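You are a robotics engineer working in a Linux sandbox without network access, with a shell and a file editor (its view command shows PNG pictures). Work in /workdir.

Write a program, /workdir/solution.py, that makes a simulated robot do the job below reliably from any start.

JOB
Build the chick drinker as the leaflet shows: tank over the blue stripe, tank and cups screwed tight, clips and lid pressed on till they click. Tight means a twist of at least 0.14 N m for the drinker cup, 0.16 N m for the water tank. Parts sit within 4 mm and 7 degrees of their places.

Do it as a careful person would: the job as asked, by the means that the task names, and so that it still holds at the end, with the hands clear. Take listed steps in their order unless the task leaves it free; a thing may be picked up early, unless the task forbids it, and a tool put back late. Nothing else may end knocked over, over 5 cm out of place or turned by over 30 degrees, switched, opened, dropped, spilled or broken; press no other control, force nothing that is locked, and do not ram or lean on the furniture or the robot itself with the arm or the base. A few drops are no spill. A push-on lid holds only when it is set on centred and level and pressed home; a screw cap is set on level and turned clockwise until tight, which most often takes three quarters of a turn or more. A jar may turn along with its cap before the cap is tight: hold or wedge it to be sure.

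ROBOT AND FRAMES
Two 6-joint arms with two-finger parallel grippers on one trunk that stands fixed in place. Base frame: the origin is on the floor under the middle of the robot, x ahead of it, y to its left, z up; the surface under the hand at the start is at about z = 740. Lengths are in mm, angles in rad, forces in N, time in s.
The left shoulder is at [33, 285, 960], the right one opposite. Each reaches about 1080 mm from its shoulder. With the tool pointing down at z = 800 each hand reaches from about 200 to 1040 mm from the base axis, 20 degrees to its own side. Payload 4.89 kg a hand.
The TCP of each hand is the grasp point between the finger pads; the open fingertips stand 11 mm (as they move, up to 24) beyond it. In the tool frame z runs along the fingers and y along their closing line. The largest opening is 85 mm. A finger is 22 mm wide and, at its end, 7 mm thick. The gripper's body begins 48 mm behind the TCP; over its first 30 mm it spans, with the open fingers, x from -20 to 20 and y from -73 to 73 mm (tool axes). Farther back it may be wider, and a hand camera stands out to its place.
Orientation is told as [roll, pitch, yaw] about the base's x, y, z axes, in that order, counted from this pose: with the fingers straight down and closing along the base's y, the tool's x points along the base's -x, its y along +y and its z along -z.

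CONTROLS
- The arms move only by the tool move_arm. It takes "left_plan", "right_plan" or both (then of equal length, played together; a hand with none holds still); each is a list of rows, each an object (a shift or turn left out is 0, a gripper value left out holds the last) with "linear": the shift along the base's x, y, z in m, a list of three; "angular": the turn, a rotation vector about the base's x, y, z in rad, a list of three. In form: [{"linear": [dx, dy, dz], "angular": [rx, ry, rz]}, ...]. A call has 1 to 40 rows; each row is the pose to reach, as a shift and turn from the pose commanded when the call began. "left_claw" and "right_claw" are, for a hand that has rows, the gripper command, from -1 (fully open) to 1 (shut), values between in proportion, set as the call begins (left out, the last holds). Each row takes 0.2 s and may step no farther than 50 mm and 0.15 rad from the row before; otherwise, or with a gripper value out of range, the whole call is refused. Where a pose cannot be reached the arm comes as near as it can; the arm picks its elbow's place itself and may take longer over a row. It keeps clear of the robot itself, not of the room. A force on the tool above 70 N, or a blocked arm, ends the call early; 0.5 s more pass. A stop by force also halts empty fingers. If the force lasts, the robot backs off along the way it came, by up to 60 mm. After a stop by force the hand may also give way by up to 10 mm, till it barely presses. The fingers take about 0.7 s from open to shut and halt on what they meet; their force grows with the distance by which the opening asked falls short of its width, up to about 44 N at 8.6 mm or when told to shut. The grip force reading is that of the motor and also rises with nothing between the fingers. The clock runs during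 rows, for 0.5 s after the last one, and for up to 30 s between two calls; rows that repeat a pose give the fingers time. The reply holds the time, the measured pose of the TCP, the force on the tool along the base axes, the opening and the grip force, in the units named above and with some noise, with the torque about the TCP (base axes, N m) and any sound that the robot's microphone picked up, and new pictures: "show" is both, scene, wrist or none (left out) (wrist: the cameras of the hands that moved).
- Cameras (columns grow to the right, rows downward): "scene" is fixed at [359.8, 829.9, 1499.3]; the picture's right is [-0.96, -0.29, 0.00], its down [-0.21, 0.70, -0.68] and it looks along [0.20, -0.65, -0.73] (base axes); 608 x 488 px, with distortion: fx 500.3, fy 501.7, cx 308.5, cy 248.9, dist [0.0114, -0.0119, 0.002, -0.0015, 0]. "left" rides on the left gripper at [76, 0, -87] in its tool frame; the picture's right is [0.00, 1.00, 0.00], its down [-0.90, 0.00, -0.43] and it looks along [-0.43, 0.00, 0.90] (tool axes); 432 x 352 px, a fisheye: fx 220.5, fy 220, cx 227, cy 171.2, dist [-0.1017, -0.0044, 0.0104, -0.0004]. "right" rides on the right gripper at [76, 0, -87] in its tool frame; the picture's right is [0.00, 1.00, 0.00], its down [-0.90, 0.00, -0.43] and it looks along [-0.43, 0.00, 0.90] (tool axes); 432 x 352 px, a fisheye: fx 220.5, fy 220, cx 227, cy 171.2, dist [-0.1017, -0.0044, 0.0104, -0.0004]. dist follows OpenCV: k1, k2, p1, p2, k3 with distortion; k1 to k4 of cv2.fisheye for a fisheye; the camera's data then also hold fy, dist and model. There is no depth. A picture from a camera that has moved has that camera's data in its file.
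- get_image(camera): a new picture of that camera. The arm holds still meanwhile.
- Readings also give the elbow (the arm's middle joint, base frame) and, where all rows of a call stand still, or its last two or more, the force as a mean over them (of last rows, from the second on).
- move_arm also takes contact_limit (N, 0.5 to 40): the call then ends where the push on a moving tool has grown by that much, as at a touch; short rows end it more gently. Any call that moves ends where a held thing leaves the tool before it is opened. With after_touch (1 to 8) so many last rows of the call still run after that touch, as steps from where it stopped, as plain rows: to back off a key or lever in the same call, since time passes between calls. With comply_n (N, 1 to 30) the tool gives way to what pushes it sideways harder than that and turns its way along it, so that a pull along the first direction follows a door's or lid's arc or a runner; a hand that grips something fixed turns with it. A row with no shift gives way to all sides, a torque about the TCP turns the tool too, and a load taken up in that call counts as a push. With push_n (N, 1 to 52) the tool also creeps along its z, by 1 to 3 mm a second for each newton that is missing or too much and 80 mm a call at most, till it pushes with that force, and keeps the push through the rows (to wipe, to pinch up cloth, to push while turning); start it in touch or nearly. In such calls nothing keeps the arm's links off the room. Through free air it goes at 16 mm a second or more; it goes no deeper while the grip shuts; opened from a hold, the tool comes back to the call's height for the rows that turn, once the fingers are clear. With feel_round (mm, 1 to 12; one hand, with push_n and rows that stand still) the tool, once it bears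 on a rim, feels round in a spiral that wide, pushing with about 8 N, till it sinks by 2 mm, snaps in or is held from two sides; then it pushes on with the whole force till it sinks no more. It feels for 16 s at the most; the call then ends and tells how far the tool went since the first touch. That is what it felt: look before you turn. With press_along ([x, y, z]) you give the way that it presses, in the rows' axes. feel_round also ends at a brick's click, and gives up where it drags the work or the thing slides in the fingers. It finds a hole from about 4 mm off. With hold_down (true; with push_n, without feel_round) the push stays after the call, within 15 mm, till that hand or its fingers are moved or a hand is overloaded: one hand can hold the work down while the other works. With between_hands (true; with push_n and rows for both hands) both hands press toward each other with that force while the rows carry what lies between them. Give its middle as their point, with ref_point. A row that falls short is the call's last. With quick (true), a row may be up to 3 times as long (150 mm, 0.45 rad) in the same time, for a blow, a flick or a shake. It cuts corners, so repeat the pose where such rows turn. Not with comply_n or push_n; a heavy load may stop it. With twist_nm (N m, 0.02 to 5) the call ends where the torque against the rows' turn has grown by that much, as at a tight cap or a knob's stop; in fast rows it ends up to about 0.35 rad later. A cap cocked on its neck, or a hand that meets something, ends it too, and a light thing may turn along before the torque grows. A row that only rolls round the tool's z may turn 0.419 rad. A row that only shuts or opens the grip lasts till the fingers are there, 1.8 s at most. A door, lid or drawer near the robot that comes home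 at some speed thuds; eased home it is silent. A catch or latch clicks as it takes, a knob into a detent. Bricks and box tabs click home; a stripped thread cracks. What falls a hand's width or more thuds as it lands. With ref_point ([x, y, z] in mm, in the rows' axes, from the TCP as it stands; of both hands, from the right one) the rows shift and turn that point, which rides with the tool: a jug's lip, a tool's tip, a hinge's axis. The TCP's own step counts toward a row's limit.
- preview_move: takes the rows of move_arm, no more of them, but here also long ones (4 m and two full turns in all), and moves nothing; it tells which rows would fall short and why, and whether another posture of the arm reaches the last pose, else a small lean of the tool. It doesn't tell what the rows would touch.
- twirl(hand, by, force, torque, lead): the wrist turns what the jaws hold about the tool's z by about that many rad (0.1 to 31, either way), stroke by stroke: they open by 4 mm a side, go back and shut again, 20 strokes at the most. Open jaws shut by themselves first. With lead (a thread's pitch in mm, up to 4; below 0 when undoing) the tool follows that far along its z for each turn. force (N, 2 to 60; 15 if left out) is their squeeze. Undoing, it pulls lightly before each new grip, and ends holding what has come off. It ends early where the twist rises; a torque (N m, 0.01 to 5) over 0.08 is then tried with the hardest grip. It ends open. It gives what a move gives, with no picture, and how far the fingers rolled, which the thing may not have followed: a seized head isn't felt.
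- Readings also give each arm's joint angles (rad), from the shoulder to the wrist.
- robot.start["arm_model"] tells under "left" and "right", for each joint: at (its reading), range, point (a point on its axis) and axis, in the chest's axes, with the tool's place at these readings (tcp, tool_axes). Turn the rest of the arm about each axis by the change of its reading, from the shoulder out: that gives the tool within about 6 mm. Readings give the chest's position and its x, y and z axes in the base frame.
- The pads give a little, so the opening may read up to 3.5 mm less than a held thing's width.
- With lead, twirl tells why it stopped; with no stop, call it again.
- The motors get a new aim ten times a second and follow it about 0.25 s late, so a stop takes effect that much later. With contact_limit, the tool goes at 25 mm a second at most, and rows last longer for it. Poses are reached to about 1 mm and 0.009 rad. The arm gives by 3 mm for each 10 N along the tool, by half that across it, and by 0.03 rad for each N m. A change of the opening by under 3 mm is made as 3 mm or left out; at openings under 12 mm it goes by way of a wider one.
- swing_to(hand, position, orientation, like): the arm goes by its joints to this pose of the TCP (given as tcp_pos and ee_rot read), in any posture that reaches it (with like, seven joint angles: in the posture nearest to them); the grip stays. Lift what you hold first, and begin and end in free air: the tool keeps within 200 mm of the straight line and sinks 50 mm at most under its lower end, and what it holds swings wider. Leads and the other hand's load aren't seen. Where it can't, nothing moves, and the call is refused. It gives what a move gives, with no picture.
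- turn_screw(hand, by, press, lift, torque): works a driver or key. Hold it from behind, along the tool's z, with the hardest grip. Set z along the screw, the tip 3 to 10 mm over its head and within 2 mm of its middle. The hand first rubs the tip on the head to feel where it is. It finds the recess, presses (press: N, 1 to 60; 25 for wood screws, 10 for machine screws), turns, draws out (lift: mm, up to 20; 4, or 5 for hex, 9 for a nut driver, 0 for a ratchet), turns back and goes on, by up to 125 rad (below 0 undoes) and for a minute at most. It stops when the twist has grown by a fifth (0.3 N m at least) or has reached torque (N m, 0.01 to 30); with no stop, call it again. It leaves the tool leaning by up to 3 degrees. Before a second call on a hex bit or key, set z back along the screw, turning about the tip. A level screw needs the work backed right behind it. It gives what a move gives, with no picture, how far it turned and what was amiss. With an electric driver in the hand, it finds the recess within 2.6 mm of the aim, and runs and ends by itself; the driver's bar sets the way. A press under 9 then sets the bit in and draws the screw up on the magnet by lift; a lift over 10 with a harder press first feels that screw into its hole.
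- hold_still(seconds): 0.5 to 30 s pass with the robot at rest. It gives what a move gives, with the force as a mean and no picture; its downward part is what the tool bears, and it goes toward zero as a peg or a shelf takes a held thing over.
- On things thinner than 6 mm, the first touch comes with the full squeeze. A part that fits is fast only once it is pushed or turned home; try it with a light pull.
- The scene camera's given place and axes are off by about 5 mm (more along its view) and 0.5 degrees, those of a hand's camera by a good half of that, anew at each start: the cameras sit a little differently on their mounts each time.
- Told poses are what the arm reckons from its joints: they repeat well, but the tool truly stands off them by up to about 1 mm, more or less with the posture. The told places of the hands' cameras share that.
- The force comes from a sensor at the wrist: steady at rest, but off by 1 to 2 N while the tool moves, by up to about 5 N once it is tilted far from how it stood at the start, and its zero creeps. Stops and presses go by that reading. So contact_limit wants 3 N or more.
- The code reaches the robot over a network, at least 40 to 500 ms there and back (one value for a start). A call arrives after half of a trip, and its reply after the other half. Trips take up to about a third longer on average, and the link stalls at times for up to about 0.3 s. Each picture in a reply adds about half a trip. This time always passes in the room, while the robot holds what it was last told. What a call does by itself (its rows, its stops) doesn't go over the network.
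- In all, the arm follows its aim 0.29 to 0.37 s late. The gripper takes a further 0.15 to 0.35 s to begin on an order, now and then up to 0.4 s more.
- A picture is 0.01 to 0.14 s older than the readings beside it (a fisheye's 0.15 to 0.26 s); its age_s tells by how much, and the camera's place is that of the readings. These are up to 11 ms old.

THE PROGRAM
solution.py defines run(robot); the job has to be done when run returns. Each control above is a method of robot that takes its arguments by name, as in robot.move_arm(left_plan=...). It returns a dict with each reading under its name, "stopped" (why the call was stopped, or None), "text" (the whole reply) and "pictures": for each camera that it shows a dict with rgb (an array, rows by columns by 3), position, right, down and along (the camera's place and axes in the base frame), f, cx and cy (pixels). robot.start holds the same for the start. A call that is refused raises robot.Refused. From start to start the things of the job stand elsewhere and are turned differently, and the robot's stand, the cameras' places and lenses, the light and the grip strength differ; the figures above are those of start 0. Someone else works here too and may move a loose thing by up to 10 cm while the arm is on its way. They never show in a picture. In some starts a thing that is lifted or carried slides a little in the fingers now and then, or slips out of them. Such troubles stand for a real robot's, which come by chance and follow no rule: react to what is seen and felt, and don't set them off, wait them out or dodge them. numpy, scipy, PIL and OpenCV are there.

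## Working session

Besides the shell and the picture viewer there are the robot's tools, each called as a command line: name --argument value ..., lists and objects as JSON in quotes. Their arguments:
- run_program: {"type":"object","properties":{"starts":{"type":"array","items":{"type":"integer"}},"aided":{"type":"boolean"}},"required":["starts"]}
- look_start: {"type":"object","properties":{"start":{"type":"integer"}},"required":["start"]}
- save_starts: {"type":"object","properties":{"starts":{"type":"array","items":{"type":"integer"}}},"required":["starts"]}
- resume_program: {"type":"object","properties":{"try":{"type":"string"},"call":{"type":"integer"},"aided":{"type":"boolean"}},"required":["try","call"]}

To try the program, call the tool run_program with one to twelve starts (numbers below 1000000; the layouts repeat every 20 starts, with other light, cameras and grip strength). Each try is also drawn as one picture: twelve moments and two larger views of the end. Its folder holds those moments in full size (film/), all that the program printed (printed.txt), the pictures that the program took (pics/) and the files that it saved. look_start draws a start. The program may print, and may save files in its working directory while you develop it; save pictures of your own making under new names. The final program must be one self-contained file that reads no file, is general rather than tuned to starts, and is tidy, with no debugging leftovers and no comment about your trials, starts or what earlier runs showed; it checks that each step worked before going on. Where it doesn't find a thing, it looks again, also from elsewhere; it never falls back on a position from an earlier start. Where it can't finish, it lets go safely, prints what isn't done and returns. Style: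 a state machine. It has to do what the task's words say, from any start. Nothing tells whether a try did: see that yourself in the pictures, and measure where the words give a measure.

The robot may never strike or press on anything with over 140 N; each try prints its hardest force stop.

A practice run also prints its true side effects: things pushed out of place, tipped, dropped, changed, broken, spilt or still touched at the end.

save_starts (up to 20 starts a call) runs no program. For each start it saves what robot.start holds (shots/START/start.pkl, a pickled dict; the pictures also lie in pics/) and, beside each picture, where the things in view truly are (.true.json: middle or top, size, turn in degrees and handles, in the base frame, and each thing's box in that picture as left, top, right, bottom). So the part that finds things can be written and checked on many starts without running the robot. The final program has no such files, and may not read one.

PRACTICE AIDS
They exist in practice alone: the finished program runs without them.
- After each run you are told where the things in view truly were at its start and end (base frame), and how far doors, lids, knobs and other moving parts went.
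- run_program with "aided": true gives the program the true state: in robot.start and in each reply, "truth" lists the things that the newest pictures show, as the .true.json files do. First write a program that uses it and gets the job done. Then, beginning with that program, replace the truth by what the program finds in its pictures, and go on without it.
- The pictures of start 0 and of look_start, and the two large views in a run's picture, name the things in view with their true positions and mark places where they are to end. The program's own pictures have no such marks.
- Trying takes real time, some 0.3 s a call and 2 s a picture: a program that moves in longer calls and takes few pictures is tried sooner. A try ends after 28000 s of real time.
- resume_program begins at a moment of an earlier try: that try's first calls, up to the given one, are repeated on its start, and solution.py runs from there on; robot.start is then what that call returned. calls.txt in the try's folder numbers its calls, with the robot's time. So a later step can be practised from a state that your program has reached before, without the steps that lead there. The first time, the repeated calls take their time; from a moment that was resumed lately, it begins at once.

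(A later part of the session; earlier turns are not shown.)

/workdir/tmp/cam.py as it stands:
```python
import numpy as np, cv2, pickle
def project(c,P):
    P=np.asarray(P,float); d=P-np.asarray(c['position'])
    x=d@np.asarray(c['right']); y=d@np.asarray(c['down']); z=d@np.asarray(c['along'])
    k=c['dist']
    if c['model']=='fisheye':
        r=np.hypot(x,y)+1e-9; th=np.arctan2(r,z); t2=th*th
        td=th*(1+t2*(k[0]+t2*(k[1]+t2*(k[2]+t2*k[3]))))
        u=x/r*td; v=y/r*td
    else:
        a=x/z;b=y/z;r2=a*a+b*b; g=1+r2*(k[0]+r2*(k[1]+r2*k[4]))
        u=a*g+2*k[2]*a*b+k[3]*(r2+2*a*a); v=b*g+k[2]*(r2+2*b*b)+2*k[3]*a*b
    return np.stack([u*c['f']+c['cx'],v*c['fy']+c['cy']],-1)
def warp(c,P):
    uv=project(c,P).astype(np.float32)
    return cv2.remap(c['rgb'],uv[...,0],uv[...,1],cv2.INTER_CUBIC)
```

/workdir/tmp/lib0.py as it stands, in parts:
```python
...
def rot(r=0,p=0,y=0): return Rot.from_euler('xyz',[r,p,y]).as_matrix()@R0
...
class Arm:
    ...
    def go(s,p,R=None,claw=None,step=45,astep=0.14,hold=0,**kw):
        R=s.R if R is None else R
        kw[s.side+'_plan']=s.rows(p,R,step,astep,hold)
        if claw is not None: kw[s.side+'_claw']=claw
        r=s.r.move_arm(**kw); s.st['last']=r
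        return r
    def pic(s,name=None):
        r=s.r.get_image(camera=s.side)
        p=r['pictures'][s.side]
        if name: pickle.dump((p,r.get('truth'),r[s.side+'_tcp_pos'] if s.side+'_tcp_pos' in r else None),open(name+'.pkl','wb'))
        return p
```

View /workdir/tmp/c1.png

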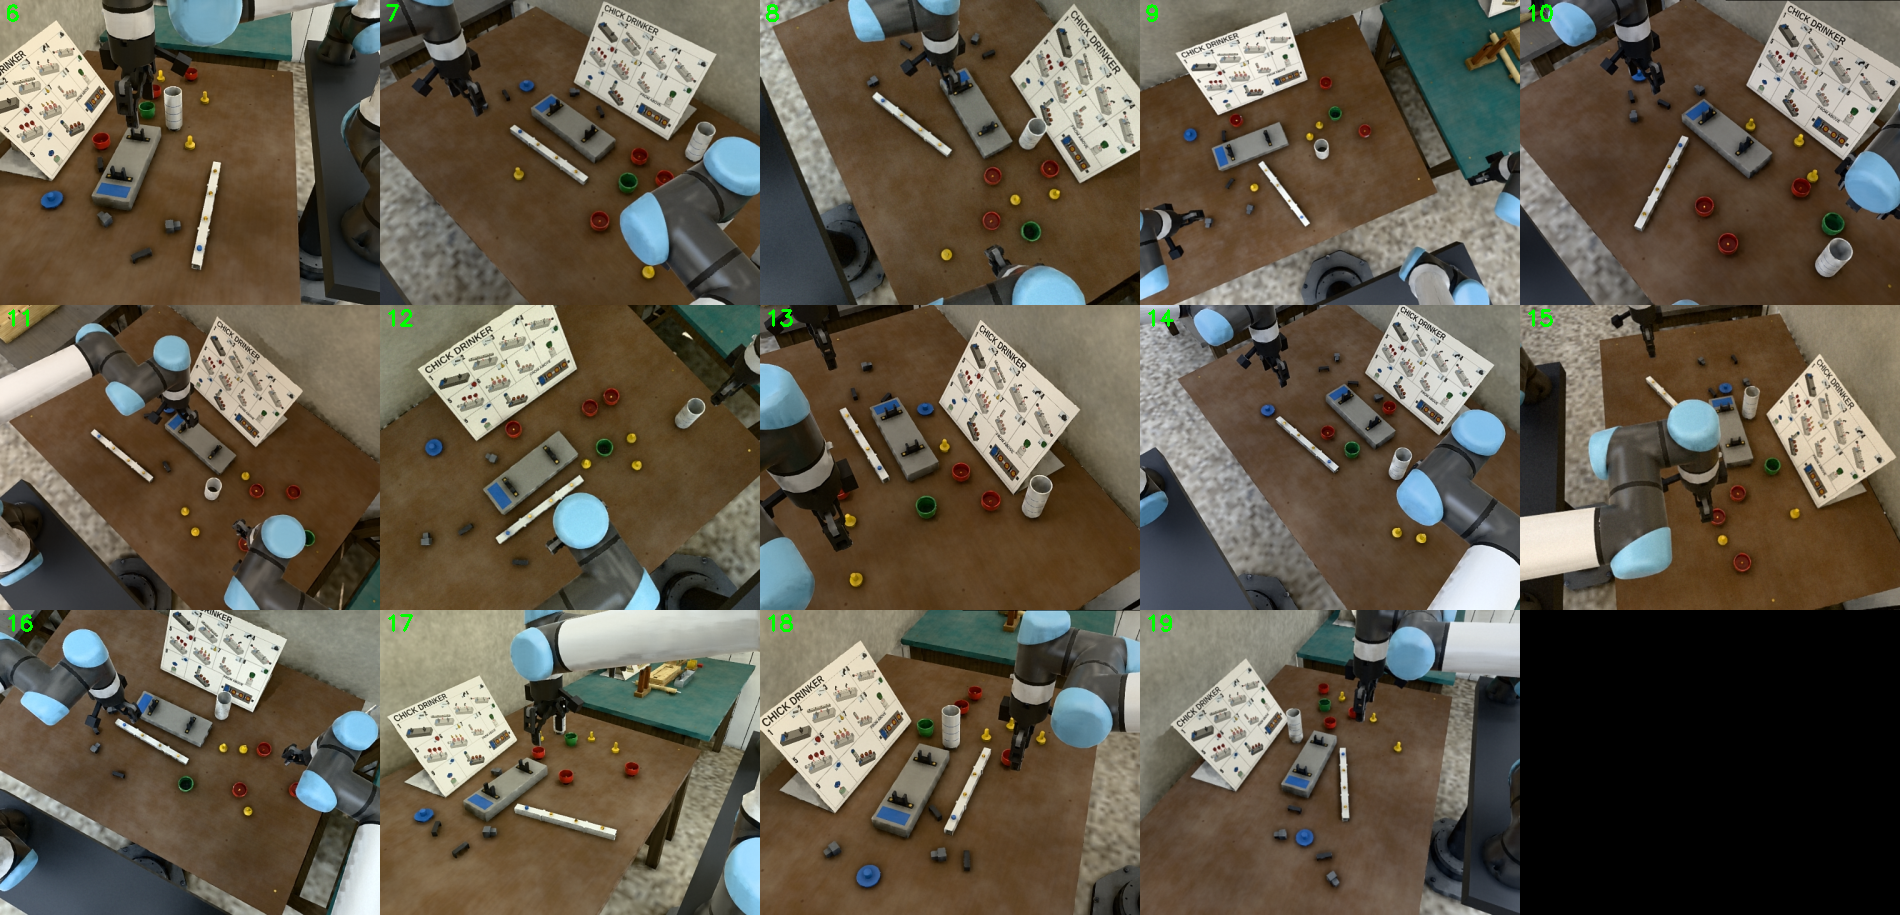

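```bash
cd /workdir; cat > tmp/geo.py <<'E'
import sys; sys.path.insert(0,'tmp')
from cam import *
from scipy.spatial.transform import Rotation as Rot
from scipy.optimize import least_squares
from scipy.ndimage import map_coordinates, gaussian_filter
def B(x0,x1,y0,y1,z0,z1,n=None,skip=''): return ('b',np.array([x0,y0,z0],float),np.array([x1,y1,z1],float),n or (6,6,6),skip)
def C(x,y,r,z0,z1,which='tbs',solid=True): return ('c',np.array([x,y],float),r,z0,z1,which,solid)
def samples(prims,eye):
    P=[];T=[]
    for p in prims:
        if p[0]=='b':
            lo,hi=p[1],p[2]
            for a in range(3):
                b,c=(a+1)%3,(a+2)%3; n=p[3][a]
                for sb in (lo,hi):
                    for sc in (lo,hi):
                        q=np.zeros((n,3)); q[:,a]=lo[a]+(hi[a]-lo[a])*np.linspace(.15,.85,n); q[:,b]=sb[b]; q[:,c]=sc[c]
                        if 'b' in p[4] and a!=2 and (sb if b==2 else sc) is lo: continue
                        P.append(q); T.append(np.tile(np.eye(3)[a],(n,1)))
        else:
            _,c,r,z0,z1,w,_=p; a=np.linspace(0,2*np.pi,32,endpoint=False)
            for z,k in ((z1,'t'),(z0,'b')):
                if k in w:
                    P.append(np.c_[c[0]+r*np.cos(a),c[1]+r*np.sin(a),np.full(32,z)]); T.append(np.c_[-np.sin(a),np.cos(a),0*a])
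            if 's' in w:
                d=eye[:2]-c; D=np.linalg.norm(d); al=np.arccos(min(1,r/D)); a0=np.arctan2(d[1],d[0])
                for s in (-1,1):
                    z=z0+(z1-z0)*np.linspace(.2,.8,5)
                    if D<r*1.5: z=z*np.nan
                    P.append(np.c_[np.full(5,c[0]+r*np.cos(a0+s*al)),np.full(5,c[1]+r*np.sin(a0+s*al)),z]); T.append(np.tile([0,0,1.],(5,1)))
    return np.vstack(P),np.vstack(T)
def hidden(prims,P,eye):
    d=eye-P; h=np.isnan(P).any(1); e=0.08
    with np.errstate(all='ignore'):
      for p in prims:
        if p[0]=='b':
            t0=(p[1]+e-P)/d; t1=(p[2]-e-P)/d
            a=np.minimum(t0,t1).max(1); b=np.maximum(t0,t1).min(1)
        else:
            if not p[6]: continue
            q=P[:,:2]-p[1]; A=(d[:,:2]**2).sum(1); Bq=(q*d[:,:2]).sum(1); Cq=(q*q).sum(1)-(p[2]-e)**2
            s=np.sqrt(Bq*Bq-A*Cq); t0=(p[3]+e-P[:,2])/d[:,2]; t1=(p[4]-e-P[:,2])/d[:,2]
            a=np.maximum((-Bq-s)/A,np.minimum(t0,t1)); b=np.minimum((-Bq+s)/A,np.maximum(t0,t1))
        h|=(b>np.maximum(a,0))&(a<1)
    return h
def corrected(c,k):
    A=np.array([c['right'],c['down'],c['along']]).T
    c=dict(c); c['position']=np.array(c['position'])+A@k[:3]; A=A@Rot.from_rotvec(k[3:6]/100).as_matrix()
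    c['right'],c['down'],c['along']=A.T; return c
def search(c,uv,n,reach):
    if 'img' not in c: c['img']=gaussian_filter(c['rgb'].astype(float),(0.6,0.6,0))
    s=np.arange(-reach-1,reach+1.01,0.5); t=np.c_[-n[:,1],n[:,0]]
    pr=0
    for o in (-1,0,1):
        q=uv[:,None]+s[None,:,None]*n[:,None]+o*t[:,None]
        pr=pr+np.stack([map_coordinates(c['img'][...,k],[q[...,1],q[...,0]],order=1) for k in range(3)],-1)/3
    g=np.linalg.norm(pr[:,2:]-pr[:,:-2],axis=-1); s=s[1:-1]
    i=np.argmax(g[:,1:-1],1)+1; r=np.arange(len(i)); a,b,cc=g[r,i-1],g[r,i],g[r,i+1]
    ok=(b>=a)&(b>=cc)&(b>7)
    return s[i]+0.5*0.5*(a-cc)/np.minimum(a-2*b+cc,-1e-6),ok
def pose(x,y,z,yaw): return Rot.from_euler('z',yaw,degrees=True).as_matrix(),np.array([x,y,z])
def fit(par,free,views,reaches=(6,4,3,2,2,1.5),draw=None):
    # views: list of (cam, side, objfn) objfn(par)->(prims,R,t)
    def cam(p,c,side): return corrected(c,np.array([p[side+str(i)] for i in range(6)]))
    def proj(p,c,side,fn):
        cc=cam(p,c,side); pr,R,t=fn(p); eye=R.T@(cc['position']-t); P,T=samples(pr,eye)
        return cc,pr,R,t,eye,P,T,project(cc,P@R.T+t)
    for reach in reaches:
        M=[]
        for c,side,fn in views:
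            cc,pr,R,t,eye,P,T,uv=proj(par,c,side,fn)
            tt=project(cc,(P+T)@R.T+t)-uv; L=np.linalg.norm(tt,axis=1); n=np.c_[-tt[:,1],tt[:,0]]/L[:,None]
            v=~hidden(pr,P,eye)&(L>0.3)&(np.hypot(uv[:,0]-c['cx'],uv[:,1]-c['cy'])<165)&(uv[:,1]>8)&((uv[:,1]<203)|((abs(uv[:,0]-c['cx'])<60)&(uv[:,1]<260)))
            i=np.where(v)[0]; o,ok=search(c,uv[i],n[i],reach); i=i[ok]; M.append((i,uv[i]+n[i]*o[ok,None],n[i]))
        def res(x):
            p=dict(par); p.update(zip(free,x))
            return np.concatenate([((proj(p,c,s,fn)[-1][i]-q)*n).sum(1) for (c,s,fn),(i,q,n) in zip(views,M)]+[(x-x0)*0.05])
        x0=np.array([par[k] for k in free],float)
        r=least_squares(lambda x:np.nan_to_num(res(x)),x0,loss='cauchy',f_scale=max(0.4,reach/5),max_nfev=12); par.update(zip(free,r.x))
    print('rms',np.median(abs(r.fun)),{k:round(float(par[k]),2) for k in free})
    if draw:
        out=[]
        for c,side,fn in views:
            cc,pr,R,t,eye,P,T,uv=proj(par,c,side,fn); v=~hidden(pr,P,eye)
            h=draw; im=c['rgb'][171-h:171+h,227-h:227+h,::-1]; im=cv2.resize((255*(im/255.)**0.65).astype(np.uint8),(400,400),interpolation=cv2.INTER_CUBIC)
            for q in uv[v]: cv2.circle(im,tuple(np.round((q-[227-h,171-h]+0.5)*200/h-0.5).astype(int).tolist()),1,(255,0,255),-1)
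            out.append(im)
        while len(out)%4: out.append(np.zeros_like(out[0]))
        cv2.imwrite('tmp/c.png',np.vstack([np.hstack(out[i:i+4]) for i in range(0,len(out),4)]))
    return par
def load(n,run='005_start0'): return pickle.load(open(f'runs/{run}/{n}.pkl','rb'))[0]
E
cat > tmp/g1.py <<'E'
import sys; sys.path.insert(0,'tmp')
from geo import *
par={f'{s}{i}':0. for s in 'LR' for i in range(6)}
par.update(sx=735,sy=180,syaw=-90,H=36,s1=-75,s2=85,sw=7,fl=37,fh=4,pi=11.5,po=18.5,seat=56,top=78,scr=30,sr=4.5,sh=2,st0=-142,st1=-100,stw=40,
  px=605,py=118,pyaw=-102,pw=11,b=-120,c1=-35,c2=45,c3=125,r1=-65,r2=75,rw=2.5,br=5.5,cr=4.5)
def stand(p):
    pr=[B(-150,150,-50,50,0,p['H'],(12,6,0),'b'),B(p['st0'],p['st1'],-p['stw'],p['stw'],p['H'],p['H']+0.2,(5,8,0),'b')]
    for s in (p['s1'],p['s2']):
        a,b=s-p['sw'],s+p['sw']
        pr+=[B(a,b,-p['fl'],p['fl'],p['H'],p['H']+p['fh'],(3,8,0)),B(a,b,-p['pi'],p['pi'],p['H'],p['seat'],(3,4,0),'b')]
        for g in (-1,1):
            pr+=[B(a,b,*sorted([g*p['pi'],g*p['po']]),p['H'],p['top'],(4,2,6),'b'),C(s,g*p['scr'],p['sr'],p['H'],p['H']+p['fh']+p['sh'],'t')]
    return (pr,*pose(p['sx'],p['sy'],740,p['syaw']))
def pipe(p):
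    w=p['pw']; pr=[B(-160,160,-w,w,0,2*w,(40,5,4)),C(p['b'],0,p['br'],2*w,30,'ts')]+[C(p[k],0,p['cr'],2*w,30,'ts') for k in ('c1','c2','c3')]
    pr+=[B(p[k]-p['rw'],p[k]+p['rw'],-14,14,0,2*w,(1,8,4),'b') for k in ('r1','r2')]
    return (pr,*pose(p['px'],p['py'],740,p['pyaw']))
V=[(load(f'sad{i}'),'L',stand) for i in range(5)]+[(load(f'pipe{i}'),'L',pipe) for i in range(5)]
if __name__=='__main__':
    par=fit(par,[f'L{i}' for i in range(6)]+['H'],V,(8,6,4))
    par=fit(par,[k for k in par if k[0]!='R'],V,(8,6,5,4,3,2,2),draw=110)
    pickle.dump(par,open('tmp/par1.pkl','wb'))
E
time python3 tmp/g1.py
```

```text
rms 1.2533457759017277 {'L0': 2.63, 'L1': 1.35, 'L2': -3.39, 'L3': 1.34, 'L4': -2.25, 'L5': -0.54, 'H': 35.87}
rms 0.3310682577336701 {'L0': -1.44, 'L1': -0.93, 'L2': -3.21, 'L3': 0.97, 'L4': -0.28, 'L5': -0.49, 'sx': 733.42, 'sy': 179.43, 'syaw': -90.02, 'H': 39.29, 's1': -79.98, 's2': 79.94, 'sw': 6.78, 'fl': 36.5, 'fh': 0.45, 'pi': 11.52, 'po': 17.77, 'seat': 55.37, 'top': 77.28, 'scr': 28.07, 'sr': 3.81, 'sh': 4.02, 'st0': -139.89, 'st1': -103.86, 'stw': 40.36, 'px': 603.24, 'py': 117.82, 'pyaw': -102.46, 'pw': 10.67, 'b': -121.39, 'c1': -40.02, 'c2': 40.57, 'c3': 119.43, 'r1': -65.91, 'r2': 72.58, 'rw': 0.0, 'br': 5.53, 'cr': 4.37}
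real	0m41.459s
user	0m50.018s
sys	0m0.188s
```

View /workdir/tmp/c.png

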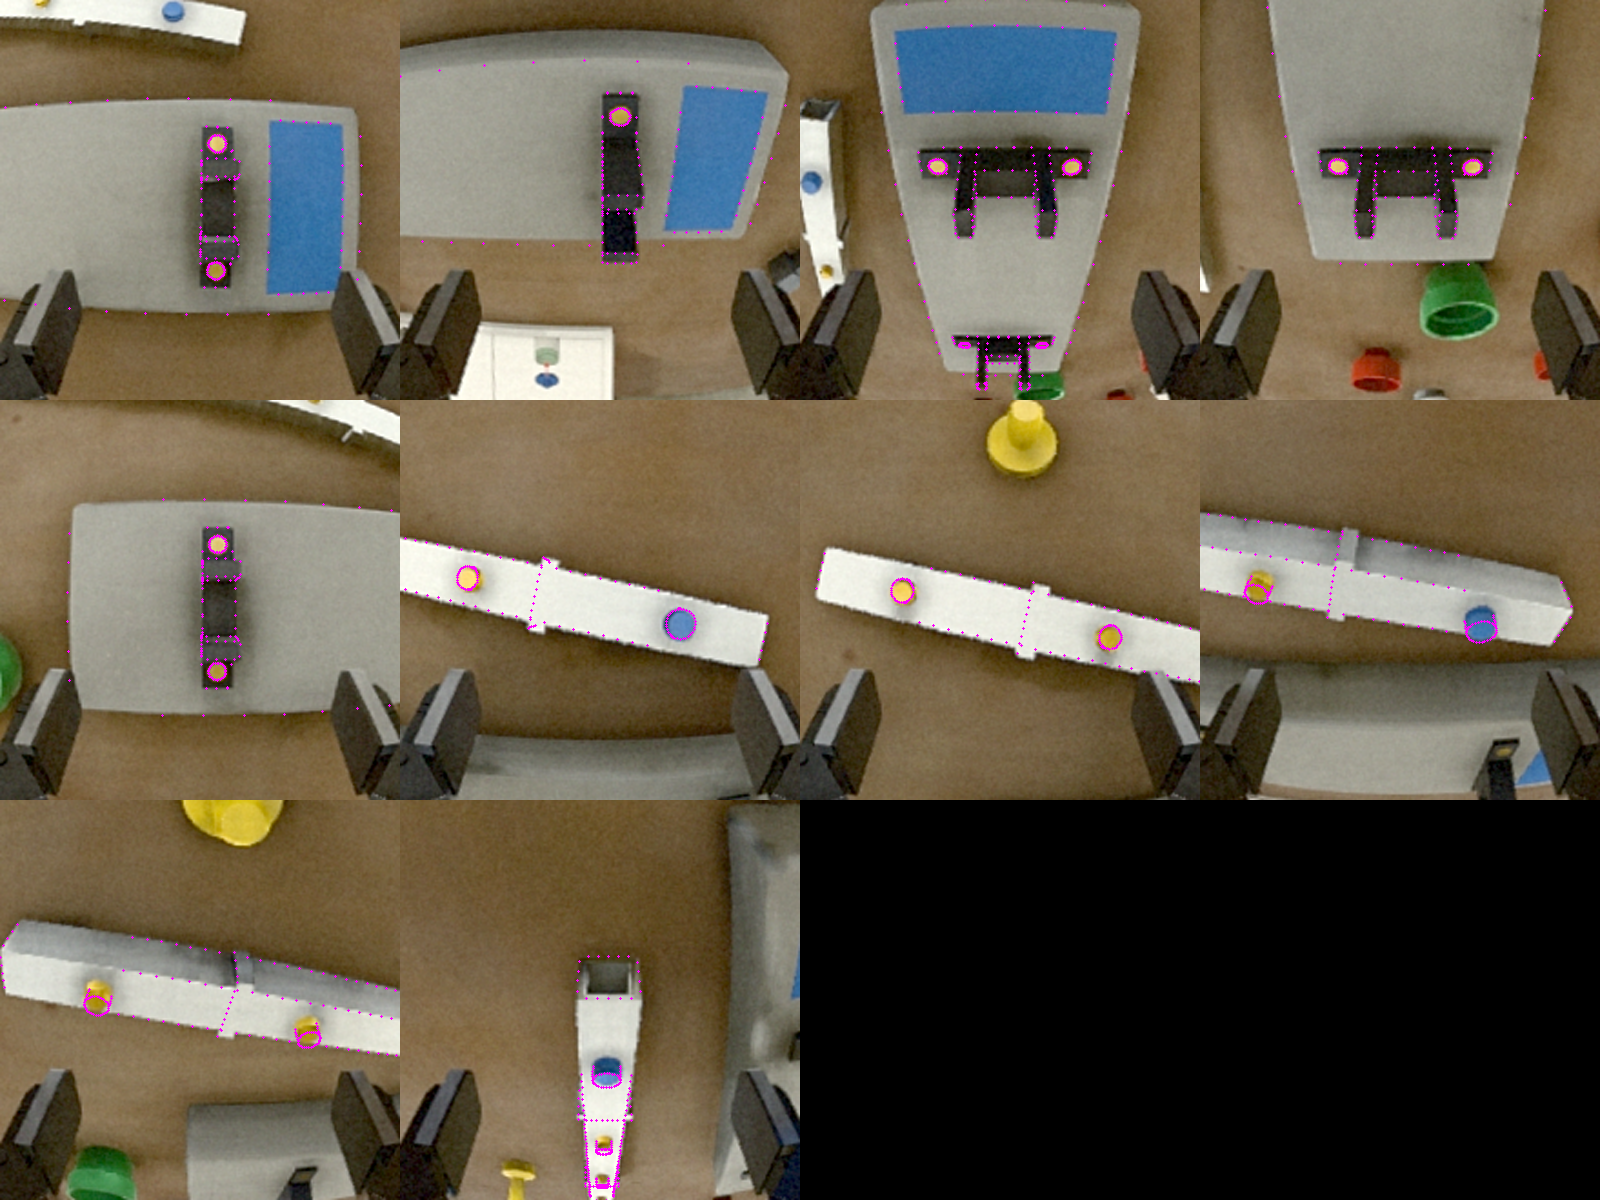

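```bash
cd /workdir; cat > tmp/g2.py <<'E'
import sys; sys.path.insert(0,'tmp')
from g1 import *
par=pickle.load(open('tmp/par1.pkl','rb'))
par.update(fh=3,sh=1.5,H=40,r1=-69.5,r2=69.5,rw=3,ct=28.5,bt=30,pw=11,
 gx=492,gy=535.5,gyaw=-156,gh=12,g0=-18,g1=2,g2=18,gs=8,
 kx=565,ky=538.5,kyaw=-77,kw=7,kl=22.5,kt=19,kb=15,ki=18.5,k2x=505,k2y=416.5,k2yaw=71,
 lx=740,ly=439.5,lr=27,l0=6,l1=10,lk=9,lt=28,lr0=23)
def pipe(p):
    w=p['pw']; pr=[B(-160,160,-w,w,0,2*w,(40,5,4),'b'),C(p['b'],0,p['br'],2*w,p['bt'],'ts')]+[C(p[k],0,p['cr'],2*w,p['ct'],'ts') for k in ('c1','c2','c3')]
    pr+=[B(p[k]-p['rw'],p[k]+p['rw'],a,a+3,0,2*w,(1,2,4),'b') for k in ('r1','r2') for a in (-14,11)]
    return (pr,*pose(p['px'],p['py'],740,p['pyaw']))
def plug(p):
    h,s=p['gh'],p['gs']
    return ([B(-p['g1'],-p['g0'],-h,h,0,2*h,None,'b'),B(-p['g2'],-p['g1'],-s,s,h-s,h+s)],*pose(p['gx'],p['gy'],740,p['gyaw']))
def clipm(p):
    w=p['kw']; return [B(-w,w,-p['kl'],p['kl'],p['kb'],p['kt'],(4,12,0)),B(-w,w,-p['kl'],-p['ki'],0,p['kt'],(4,0,5),'b'),B(-w,w,p['ki'],p['kl'],0,p['kt'],(4,0,5),'b')]
def clip(p): return (clipm(p),*pose(p['kx'],p['ky'],740,p['kyaw']))
def clip2(p): return (clipm(p),*pose(p['k2x'],p['k2y'],740,p['k2yaw']))
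def lid(p): return ([C(0,0,p['lr'],p['l0'],p['l1'],'tb'),C(0,0,p['lk'],p['l1'],p['lt'],'ts')],*pose(p['lx'],p['ly'],740,0))
V=[(load(f'sad{i}'),'L',stand) for i in range(5)]+[(load(f'pipe{i}'),'L',pipe) for i in range(5)]
par=fit(par,[k for k in par if k[0] not in 'Rgkl'],V,(3,2,2))
V=[(load(f'plug{i}'),'L',plug) for i in range(3)]+[(load(f'clip{i}'),'L',clip) for i in range(2)]+[(load('clip2'),'L',clip2)]+[(load(f'lid{i}'),'L',lid) for i in range(2)]
par=fit(par,[k for k in par if k[0] in 'gkl'],V,(5,4,3,2,2),draw=50)
E
time python3 tmp/g2.py
```

```text
rms 0.2738034528409221 {'L0': -1.81, 'L1': -2.2, 'L2': -2.3, 'L3': 0.46, 'L4': -0.23, 'L5': -0.52, 'sx': 733.12, 'sy': 179.25, 'syaw': -90.03, 'H': 38.61, 's1': -79.9, 's2': 79.98, 'sw': 6.8, 'fl': 36.5, 'fh': 0.33, 'pi': 11.49, 'po': 17.76, 'seat': 54.38, 'top': 76.38, 'scr': 28.04, 'sr': 3.82, 'sh': 3.95, 'st0': -139.81, 'st1': -103.79, 'stw': 40.19, 'px': 603.12, 'py': 117.85, 'pyaw': -102.47, 'pw': 10.53, 'b': -121.02, 'c1': -39.52, 'c2': 40.84, 'c3': 120.07, 'r1': -68.78, 'r2': 69.77, 'rw': 3.12, 'br': 5.87, 'cr': 4.84, 'ct': 26.19, 'bt': 27.68}
rms 0.26057925478536786 {'gx': 491.51, 'gy': 535.37, 'gyaw': -155.81, 'gh': 11.64, 'g0': -17.69, 'g1': 1.71, 'g2': 17.49, 'gs': 7.57, 'kx': 564.48, 'ky': 537.87, 'kyaw': -77.2, 'kw': 6.55, 'kl': 21.84, 'kt': 18.08, 'kb': 13.8, 'ki': 21.85, 'k2x': 503.98, 'k2y': 415.31, 'k2yaw': 69.62, 'lx': 739.77, 'ly': 439.69, 'lr': 26.98, 'l0': 5.48, 'l1': 8.93, 'lk': 8.69, 'lt': 25.35, 'lr0': 23.0}
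real	0m23.140s
user	0m28.982s
sys	0m0.196s
```

View /workdir/tmp/c.png

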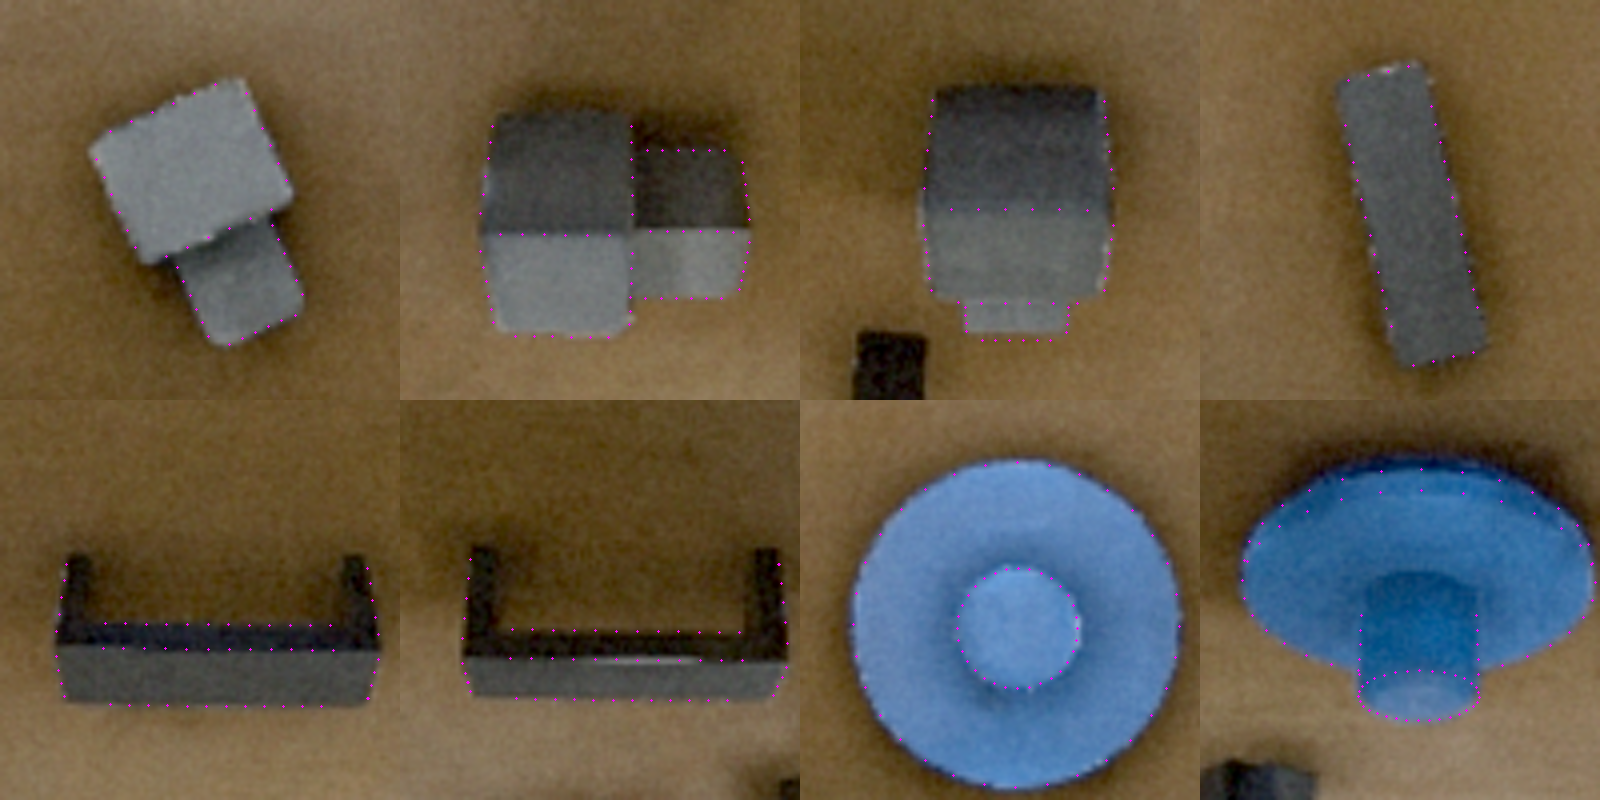

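```bash
cd /workdir; cat >> tmp/lib0.py <<'E'
def brief(r,side):
    g=lambda k:r.get(side+'_'+k)
    extra=[l for l in r['text'].split('\n') if not l.startswith(('left_','right_','chest','clock','left joints','right joints'))]
    print(r.get('clock'),g('tcp_pos'),g('ee_rot'),'F',g('wrist_force'),'T',g('wrist_torque'),'w',g('gripper_width'),g('grasp_force'),'|',r['stopped'],'|',extra)
def truth(r,name):
    for t in r.get('truth') or []:
        if name in t['name']: print('   truth',{k:v for k,v in t.items() if k not in('box',)})
E
cat tmp/lib0.py > solution.py; cat >> solution.py <<'E'
def run(robot):
    st={'last':robot.start}
    L=Arm(robot,'left',st); Rr=Arm(robot,'right',st)
    Rr.go([500,-450,1050])
    Z={'linear':[0,0,0]}
    for tgt,R in (([600,200,850],rot(0,0,1.0)),([700,300,900],rot(0,0,-1.0))):
        brief(L.go(tgt,R),'left')
        for i in range(2):
            st['last']=r=robot.move_arm(left_plan=[Z]); brief(r,'left')
        st['last']=r=robot.hold_still(seconds=1); brief(r,'left')
        for i in range(4): brief(L.go(tgt,R),'left')
        for i in range(4):
            st['last']=r=robot.move_arm(left_plan=[{'linear':[0.0003,0,0]}]); brief(r,'left')
        for i in range(4):
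            st['last']=r=robot.move_arm(left_plan=[{'linear':[0.01,0,0]}]); brief(r,'left')
    print(r.keys())
    print(robot.preview_move(left_plan=[{'linear':[0.5,0,0]}]))
    L.go([500,300,850],rot())
    for c in (-0.5,0,0.5,1):
        brief(L.go([500,300,800],rot(),claw=c,hold=5),'left')
        brief(L.go([500,300,770],rot(),claw=c),'left')
        brief(L.go([500,300,745],rot(),step=3,contact_limit=3),'left')
        st['last']=r=robot.move_arm(left_plan=[Z]*3); brief(r,'left')
        brief(L.go([500,300,800],rot()),'left')
        L.pic('fing%d'%(c*2+1))
E
```

```text
(no output)
```

run_program --starts '[0]' --aided true

```text
start 0: the program ran to its end; ended at 69 s after 59 calls; force stops 0; side effects: none; picture: runs/006_start0/film.png
truly, at the start (base frame, mm): square pipe middle [605.0, 118.0, 755.0], turned -102.0 degrees; end plug middle [493.0, 536.0, 752.0], turned -156.0 degrees; end plug middle [850.0, 400.0, 752.0], turned -40.0 degrees; cup float middle [489.0, -236.0, 761.0], turned -19.0 degrees; cup float middle [456.0, -177.0, 761.0], turned 147.0 degrees; cup float middle [512.0, 47.0, 761.0], turned 167.0 degrees; tank strainer middle [774.0, -37.0, 760.0], turned -86.0 degrees; saddle clip middle [566.0, 539.0, 749.0], turned -77.0 degrees; saddle clip middle [506.0, 417.0, 749.0], turned 71.0 degrees; drinker cup middle [895.0, 20.0, 759.0], turned -5.0 degrees; drinker cup middle [896.0, -166.0, 759.0], turned 116.0 degrees; drinker cup middle [710.0, -173.0, 759.0], turned 72.0 degrees; water tank middle [773.0, -310.0, 810.0], turned 59.0 degrees; tank lid middle [741.0, 440.0, 754.0], turned 132.0 degrees; drinker stand middle [735.0, 180.0, 779.0], turned -90.0 degrees
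truly, at the end (base frame, mm): square pipe middle [605.0, 118.0, 755.0], turned -102.0 degrees; end plug middle [493.0, 536.0, 752.0], turned -156.0 degrees; end plug middle [850.0, 400.0, 752.0], turned -40.0 degrees; cup float middle [489.0, -236.0, 761.0], turned -19.0 degrees; cup float middle [456.0, -177.0, 761.0], turned 147.0 degrees; cup float middle [512.0, 47.0, 761.0], turned 167.0 degrees; tank strainer middle [774.0, -37.0, 760.0], turned -86.0 degrees; saddle clip middle [566.0, 539.0, 749.0], turned -77.0 degrees; saddle clip middle [506.0, 417.0, 749.0], turned 71.0 degrees; drinker cup middle [895.0, 20.0, 759.0], turned -5.0 degrees; drinker cup middle [896.0, -166.0, 759.0], turned 116.0 degrees; drinker cup middle [710.0, -173.0, 759.0], turned 72.0 degrees; water tank middle [773.0, -310.0, 810.0], turned 59.0 degrees; tank lid middle [741.0, 440.0, 754.0], turned 132.0 degrees; drinker stand middle [735.0, 180.0, 779.0], turned -90.0 degrees
, -0.4, -0.1] T [0.05, -0.06, 0.0] w 42.3 0.1 | None | []
52.6 [499.6, 299.9, 761.6] [-0.003, -0.002, -0.005] F [0.0, 0.0, 0.7] T [-0.02, -0.02, 0.01] w 42.3 0.1 | stopped in row 5 (left hand): the force on the tool changed by as much as was asked; the commanded pose now lies on the row's line, as far along as the tool got | ["stopped in row 5 (left hand): the force on the tool changed by as much as was asked; the commanded pose now lies on the row's line, as far along as the tool got"]
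54.0 [499.5, 299.9, 761.6] [-0.005, -0.002, -0.005] F [0.0, 0.1, 0.6] T [-0.01, -0.01, 0.01] w 42.3 0.2 | None | []
54.9 [499.9, 299.7, 800.1] [0.004, 0.0, 0.004] F [0.0, 0.1, -0.4] T [-0.02, 0.0, 0.01] w 42.3 0.1 | None | []
57.0 [499.9, 299.7, 800.1] [0.004, 0.0, 0.004] F [0.2, 0.3, -0.4] T [-0.04, 0.02, 0.01] w 21.2 0.1 | None | []
58.1 [500.2, 300.4, 770.3] [-0.005, 0.002, -0.005] F [-0.4, 0.0, 0.3] T [-0.01, -0.07, 0.0] w 21.2 0.1 | None | []
59.6 [500.2, 300.4, 763.6] [-0.003, 0.004, -0.005] F [0.1, -0.4, 1.1] T [0.01, -0.03, 0.01] w 21.2 0.1 | stopped in row 4 (left hand): the force on the tool changed by as much as was asked; the commanded pose now lies on the row's line, as far along as the tool got | ["stopped in row 4 (left hand): the force on the tool changed by as much as was asked; the commanded pose now lies on the row's line, as far along as the tool got"]
60.9 [500.2, 300.5, 763.6] [-0.003, 0.004, -0.005] F [-0.4, -0.3, 0.6] T [0.01, -0.05, 0.02] w 21.2 0.0 | None | []
61.9 [500.1, 300.3, 800.1] [-0.002, -0.007, 0.004] F [-0.3, 0.2, -0.7] T [0.0, -0.03, -0.01] w 21.2 0.0 | None | []
64.0 [500.6, 299.2, 799.9] [0.004, 0.005, 0.003] F [-0.4, 0.0, -0.6] T [0.0, -0.06, 0.0] w 0.0 31.8 | None | []
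65.0 [499.3, 300.5, 770.0] [-0.004, 0.001, -0.005] F [-0.5, 0.0, 0.1] T [0.01, -0.08, 0.01] w 0.0 31.9 | None | []
66.7 [499.6, 300.4, 763.5] [-0.002, 0.001, -0.005] F [0.0, -0.3, 0.6] T [-0.01, -0.04, 0.02] w 0.0 31.9 | stopped in row 5 (left hand): the force on the tool changed by as much as was asked; the commanded pose now lies on the row's line, as far along as the tool got | ["stopped in row 5 (left hand): the force on the tool changed by as much as was asked; the commanded pose now lies on the row's line, as far along as the tool got"]
68.0 [499.6, 300.5, 763.6] [-0.002, 0.0, -0.005] F [-0.1, 0.1, -0.2] T [-0.03, -0.01, 0.01] w 0.0 32.0 | None | []
69.0 [500.1, 299.6, 800.2] [-0.001, 0.0, 0.004] F [-0.4, 0.2, -0.4] T [-0.03, -0.05, -0.02] w 0.0 32.0 | None | []
```

```bash
cd /workdir; cat $(ls -d runs/* | tail -1)/printed.txt | cut -c1-900
```

```text
4.1 [599.9, 200.5, 849.6] [0.003, 0.002, 1.0] F [-0.2, -0.5, 0.1] T [0.07, -0.02, 0.01] w 85.3 0.0 | None | []
5.0 [599.8, 200.4, 849.8] [0.004, 0.0, 0.997] F [-0.2, -0.6, 0.1] T [0.07, -0.03, 0.01] w 85.3 0.2 | None | []
6.0 [599.8, 200.4, 849.8] [0.004, 0.0, 0.997] F [-0.1, -0.6, 0.1] T [0.08, -0.01, 0.01] w 85.3 0.1 | None | []
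7.6 [599.8, 200.4, 849.8] [0.004, 0.0, 0.997] F [-0.3, -0.5, 0.3] T [0.06, -0.04, 0.02] w 85.3 0.1 | None | []
8.5 [599.9, 199.6, 849.6] [-0.003, 0.007, 1.006] F [-0.1, -0.1, 0.0] T [0.01, 0.0, 0.01] w 85.3 0.0 | None | []
9.5 [600.4, 200.5, 850.5] [-0.002, -0.005, 0.996] F [-0.2, -0.2, 0.0] T [0.02, -0.02, 0.02] w 85.3 0.0 | None | []
10.4 [599.7, 200.2, 849.7] [0.002, 0.0, 1.006] F [0.0, 0.0, 0.2] T [0.01, 0.01, 0.0] w 85.3 0.0 | None | []
11.4 [600.0, 199.1, 849.8] [0.002, -0.002, 0.995] F [-0.2, 0.0, 0.1] T [-0.01, -0.01, 0.0] w 85.3 0.0 | None | []
12.4 [599.9, 199.2, 849.7] [0.002, -0.002, 0.995] F [-0.3, 0.0, 0.0] T [0.0, -0.03, 0.0] w 85.3 0.0 | None | []
13.3 [601.1, 199.4, 849.9] [0.002, -0.002, 0.995] F [-0.3, -0.1, -0.3] T [-0.01, -0.03, 0.0] w 85.3 0.0 | None | []
14.3 [601.1, 199.4, 849.8] [0.002, -0.002, 0.995] F [-0.2, -0.2, -0.2] T [0.01, -0.02, 0.0] w 85.3 0.0 | None | []
15.2 [601.1, 199.4, 849.8] [0.002, -0.002, 0.995] F [-0.2, 0.0, -0.3] T [-0.01, -0.03, 0.0] w 85.3 0.1 | None | []
16.2 [611.6, 199.5, 850.1] [0.002, 0.0, 0.995] F [-0.4, -0.2, 0.0] T [0.01, -0.06, 0.01] w 85.3 0.0 | None | []
17.2 [621.2, 200.1, 850.3] [0.002, 0.0, 0.995] F [-0.7, -0.6, -0.2] T [0.07, -0.1, 0.02] w 85.3 0.2 | None | []
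18.2 [630.8, 199.6, 850.3] [0.002, 0.0, 0.995] F [-0.3, -0.3, 0.0] T [0.03, -0.04, 0.01] w 85.3 0.0 | None | []
19.1 [640.8, 199.5, 850.4] [0.002, 0.0, 0.995] F [-0.7, -0.3, -0.1] T [0.02, -0.11, 0.0] w 85.3 0.1 | None | []
22.9 [701.1, 299.9, 899.6] [-0.005, -0.001, -0.999] F [-0.6, -0.8, -0.3] T [0.1, -0.09, -0.01] w 85.3 0.0 | None | []
23.8 [701.1, 299.8, 899.5] [-0.004, -0.002, -0.997] F [-0.5, -0.8, -0.4] T [0.11, -0.07, -0.01] w 85.3 0.0 | None | []
24.8 [701.1, 299.8, 899.5] [-0.004, -0.002, -0.997] F [-0.5, -0.8, -0.4] T [0.1, -0.08, -0.01] w 85.3 0.1 | None | []
26.4 [701.2, 299.9, 899.5] [-0.004, -0.002, -0.997] F [-0.5, -0.8, -0.4] T [0.11, -0.07, -0.01] w 85.3 0.1 | None | []
27.4 [699.7, 300.6, 900.5] [-0.004, -0.002, -0.997] F [-0.4, -0.9, -0.3] T [0.12, -0.06, -0.01] w 85.3 0.1 | None | []
28.3 [699.8, 299.5, 899.9] [0.007, 0.005, -1.005] F [-0.3, -0.3, 0.0] T [0.04, -0.03, 0.0] w 85.3 0.0 | None | []
29.3 [699.8, 300.2, 899.8] [-0.003, -0.002, -0.996] F [-0.1, -0.3, -0.4] T [0.04, -0.01, 0.01] w 85.3 0.0 | None | []
30.2 [699.9, 299.5, 899.8] [0.003, -0.004, -1.005] F [-0.2, -0.1, -0.2] T [0.0, -0.02, 0.0] w 85.3 0.0 | None | []
31.1 [699.9, 299.5, 899.9] [0.003, -0.004, -1.005] F [-0.2, 0.0, -0.5] T [-0.01, -0.02, 0.01] w 85.3 0.0 | None | []
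32.1 [701.1, 299.6, 900.1] [0.003, -0.004, -1.005] F [-0.4, 0.1, -0.3] T [-0.03, -0.06, 0.0] w 85.3 0.0 | None | []
33.1 [701.1, 299.6, 900.1] [0.003, -0.004, -1.005] F [-0.3, 0.0, -0.3] T [-0.01, -0.05, 0.0] w 85.3 0.0 | None | []
34.0 [701.1, 299.6, 900.1] [0.003, -0.004, -1.005] F [-0.4, 0.0, -0.2] T [-0.01, -0.06, 0.01] w 85.3 0.0 | None | []
35.0 [711.6, 299.8, 899.7] [0.003, -0.004, -1.005] F [-0.6, -0.5, 0.1] T [0.05, -0.1, 0.01] w 85.3 0.1 | None | []
35.9 [721.4, 299.4, 900.2] [0.003, -0.004, -1.005] F [-0.5, 0.3, -0.3] T [-0.06, -0.06, 0.01] w 85.3 0.0 | None | []
36.9 [731.1, 299.8, 900.0] [0.003, -0.004, -1.005] F [-0.4, -0.4, -0.6] T [0.04, -0.06, 0.02] w 85.3 0.0 | None | []
37.8 [741.1, 299.7, 900.0] [0.003, -0.004, -1.005] F [-0.6, -0.1, 0.0] T [0.01, -0.09, 0.01] w 85.3 0.0 | None | []
dict_keys(['stopped', 'text', 'clock', 'left_tcp_pos', 'left_ee_rot', 'left_wrist_force', 'left_wrist_torque', 'left_gripper_width', 'left_grasp_force', 'left_joint angles', 'left_elbow', 'right_tcp_pos', 'right_ee_rot', 'right_wrist_force', 'right_wrist_torque', 'right_gripper_width', 'right_grasp_force', 'right_joint angles', 'right_elbow', "left joints allow a turn about the tool's z of", 'chest position', 'chest axes', 'truth', 'pictures'])
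{'stopped': None, 'text': 'left hand would fall short: row 1 (row 1: joint 3 at its end (1 is at the shoulder); short by 282.0 mm and 0.0 rad; no clear posture reaches the last pose from here)', 'left hand would fall short': 'row 1 (row 1: joint 3 at its end (1 is at the shoulder); short by 282.0 mm and 0.0 rad; no clear posture reaches the last pose from here)', 'truth': [{'name': 'square pipe', 'centre': [605.0, 118.0, 755.0], 'size': [320.0, 28.0, 30.0], 'yaw': -102.0, 'tilt': 0, 'foot_top_z': [740.0, 770.0]}, {'name': 'end plug', 'centre': [493.0, 536.0, 752.0], 'size': [36.0, 24.0, 24.0], 'yaw': -156.0, 'tilt': 0, 'foot_top_z': [740.0, 764.0]}, {'name': 'end plug', 'centre': [850.0, 400.0, 752.0], 'size': [36.0, 24.0, 24.0], 'yaw': -40.0, 'tilt': 0, 'foot_top_z': [740.0, 764.0]}, {'name': 'cup float', 'centre': [489.0, -236.0, 761.0], 'size': [30.0, 30.0, 42.0], 'yaw': -19.0, 'tilt'
42.6 [500.5, 300.0, 799.4] [0.003, 0.007, 0.004] F [-0.1, 0.4, 0.0] T [-0.06, -0.01, 0.01] w 64.4 0.0 | None | []
43.5 [499.9, 299.9, 770.7] [-0.003, -0.003, -0.005] F [-0.1, 0.0, 0.5] T [0.0, -0.01, 0.03] w 64.4 0.0 | None | []
45.5 [500.0, 300.0, 757.4] [-0.002, -0.003, -0.005] F [0.1, -0.8, 1.2] T [0.1, -0.04, 0.02] w 64.4 0.4 | stopped in row 7 (left hand): the force on the tool changed by as much as was asked; the commanded pose now lies on the row's line, as far along as the tool got | ["stopped in row 7 (left hand): the force on the tool changed by as much as was asked; the commanded pose now lies on the row's line, as far along as the tool got"]
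46.9 [499.9, 300.0, 757.5] [-0.002, -0.005, -0.005] F [0.0, -0.3, 0.7] T [0.06, -0.03, 0.02] w 64.4 0.3 | None | []
47.8 [499.9, 299.6, 799.6] [0.003, -0.002, 0.004] F [-0.5, -0.5, -0.3] T [0.07, -0.06, 0.0] w 64.4 0.1 | None | []
50.0 [500.4, 300.8, 799.8] [0.003, 0.0, 0.004] F [0.2, 0.1, -0.1] T [-0.01, 0.01, 0.01] w 42.3 0.0 | None | []
50.9 [499.7, 299.7, 770.3] [0.0, 0.009, -0.007] F [-0.4, -0.4, -0.1] T [0.05, -0.06, 0.0] w 42.3 0.1 | None | []
52.6 [499.6, 299.9, 761.6] [-0.003, -0.002, -0.005] F [0.0, 0.0, 0.7] T [-0.02, -0.02, 0.01] w 42.3 0.1 | stopped in row 5 (left hand): the force on the tool changed by as much as was asked; the commanded pose now lies on the row's line, as far along as the tool got | ["stopped in row 5 (left hand): the force on the tool changed by as much as was asked; the commanded pose now lies on the row's line, as far along as the tool got"]
54.0 [499.5, 299.9, 761.6] [-0.005, -0.002, -0.005] F [0.0, 0.1, 0.6] T [-0.01, -0.01, 0.01] w 42.3 0.2 | None | []
54.9 [499.9, 299.7, 800.1] [0.004, 0.0, 0.004] F [0.0, 0.1, -0.4] T [-0.02, 0.0, 0.01] w 42.3 0.1 | None | []
57.0 [499.9, 299.7, 800.1] [0.004, 0.0, 0.004] F [0.2, 0.3, -0.4] T [-0.04, 0.02, 0.01] w 21.2 0.1 | None | []
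58.1 [500.2, 300.4, 770.3] [-0.005, 0.002, -0.005] F [-0.4, 0.0, 0.3] T [-0.01, -0.07, 0.0] w 21.2 0.1 | None | []
59.6 [500.2, 300.4, 763.6] [-0.003, 0.004, -0.005] F [0.1, -0.4, 1.1] T [0.01, -0.03, 0.01] w 21.2 0.1 | stopped in row 4 (left hand): the force on the tool changed by as much as was asked; the commanded pose now lies on the row's line, as far along as the tool got | ["stopped in row 4 (left hand): the force on the tool changed by as much as was asked; the commanded pose now lies on the row's line, as far along as the tool got"]
60.9 [500.2, 300.5, 763.6] [-0.003, 0.004, -0.005] F [-0.4, -0.3, 0.6] T [0.01, -0.05, 0.02] w 21.2 0.0 | None | []
61.9 [500.1, 300.3, 800.1] [-0.002, -0.007, 0.004] F [-0.3, 0.2, -0.7] T [0.0, -0.03, -0.01] w 21.2 0.0 | None | []
64.0 [500.6, 299.2, 799.9] [0.004, 0.005, 0.003] F [-0.4, 0.0, -0.6] T [0.0, -0.06, 0.0] w 0.0 31.8 | None | []
65.0 [499.3, 300.5, 770.0] [-0.004, 0.001, -0.005] F [-0.5, 0.0, 0.1] T [0.01, -0.08, 0.01] w 0.0 31.9 | None | []
66.7 [499.6, 300.4, 763.5] [-0.002, 0.001, -0.005] F [0.0, -0.3, 0.6] T [-0.01, -0.04, 0.02] w 0.0 31.9 | stopped in row 5 (left hand): the force on the tool changed by as much as was asked; the commanded pose now lies on the row's line, as far along as the tool got | ["stopped in row 5 (left hand): the force on the tool changed by as much as was asked; the commanded pose now lies on the row's line, as far along as the tool got"]
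68.0 [499.6, 300.5, 763.6] [-0.002, 0.0, -0.005] F [-0.1, 0.1, -0.2] T [-0.03, -0.01, 0.01] w 0.0 32.0 | None | []
69.0 [500.1, 299.6, 800.2] [-0.001, 0.0, 0.004] F [-0.4, 0.2, -0.4] T [-0.03, -0.05, -0.02] w 0.0 32.0 | None | []
```

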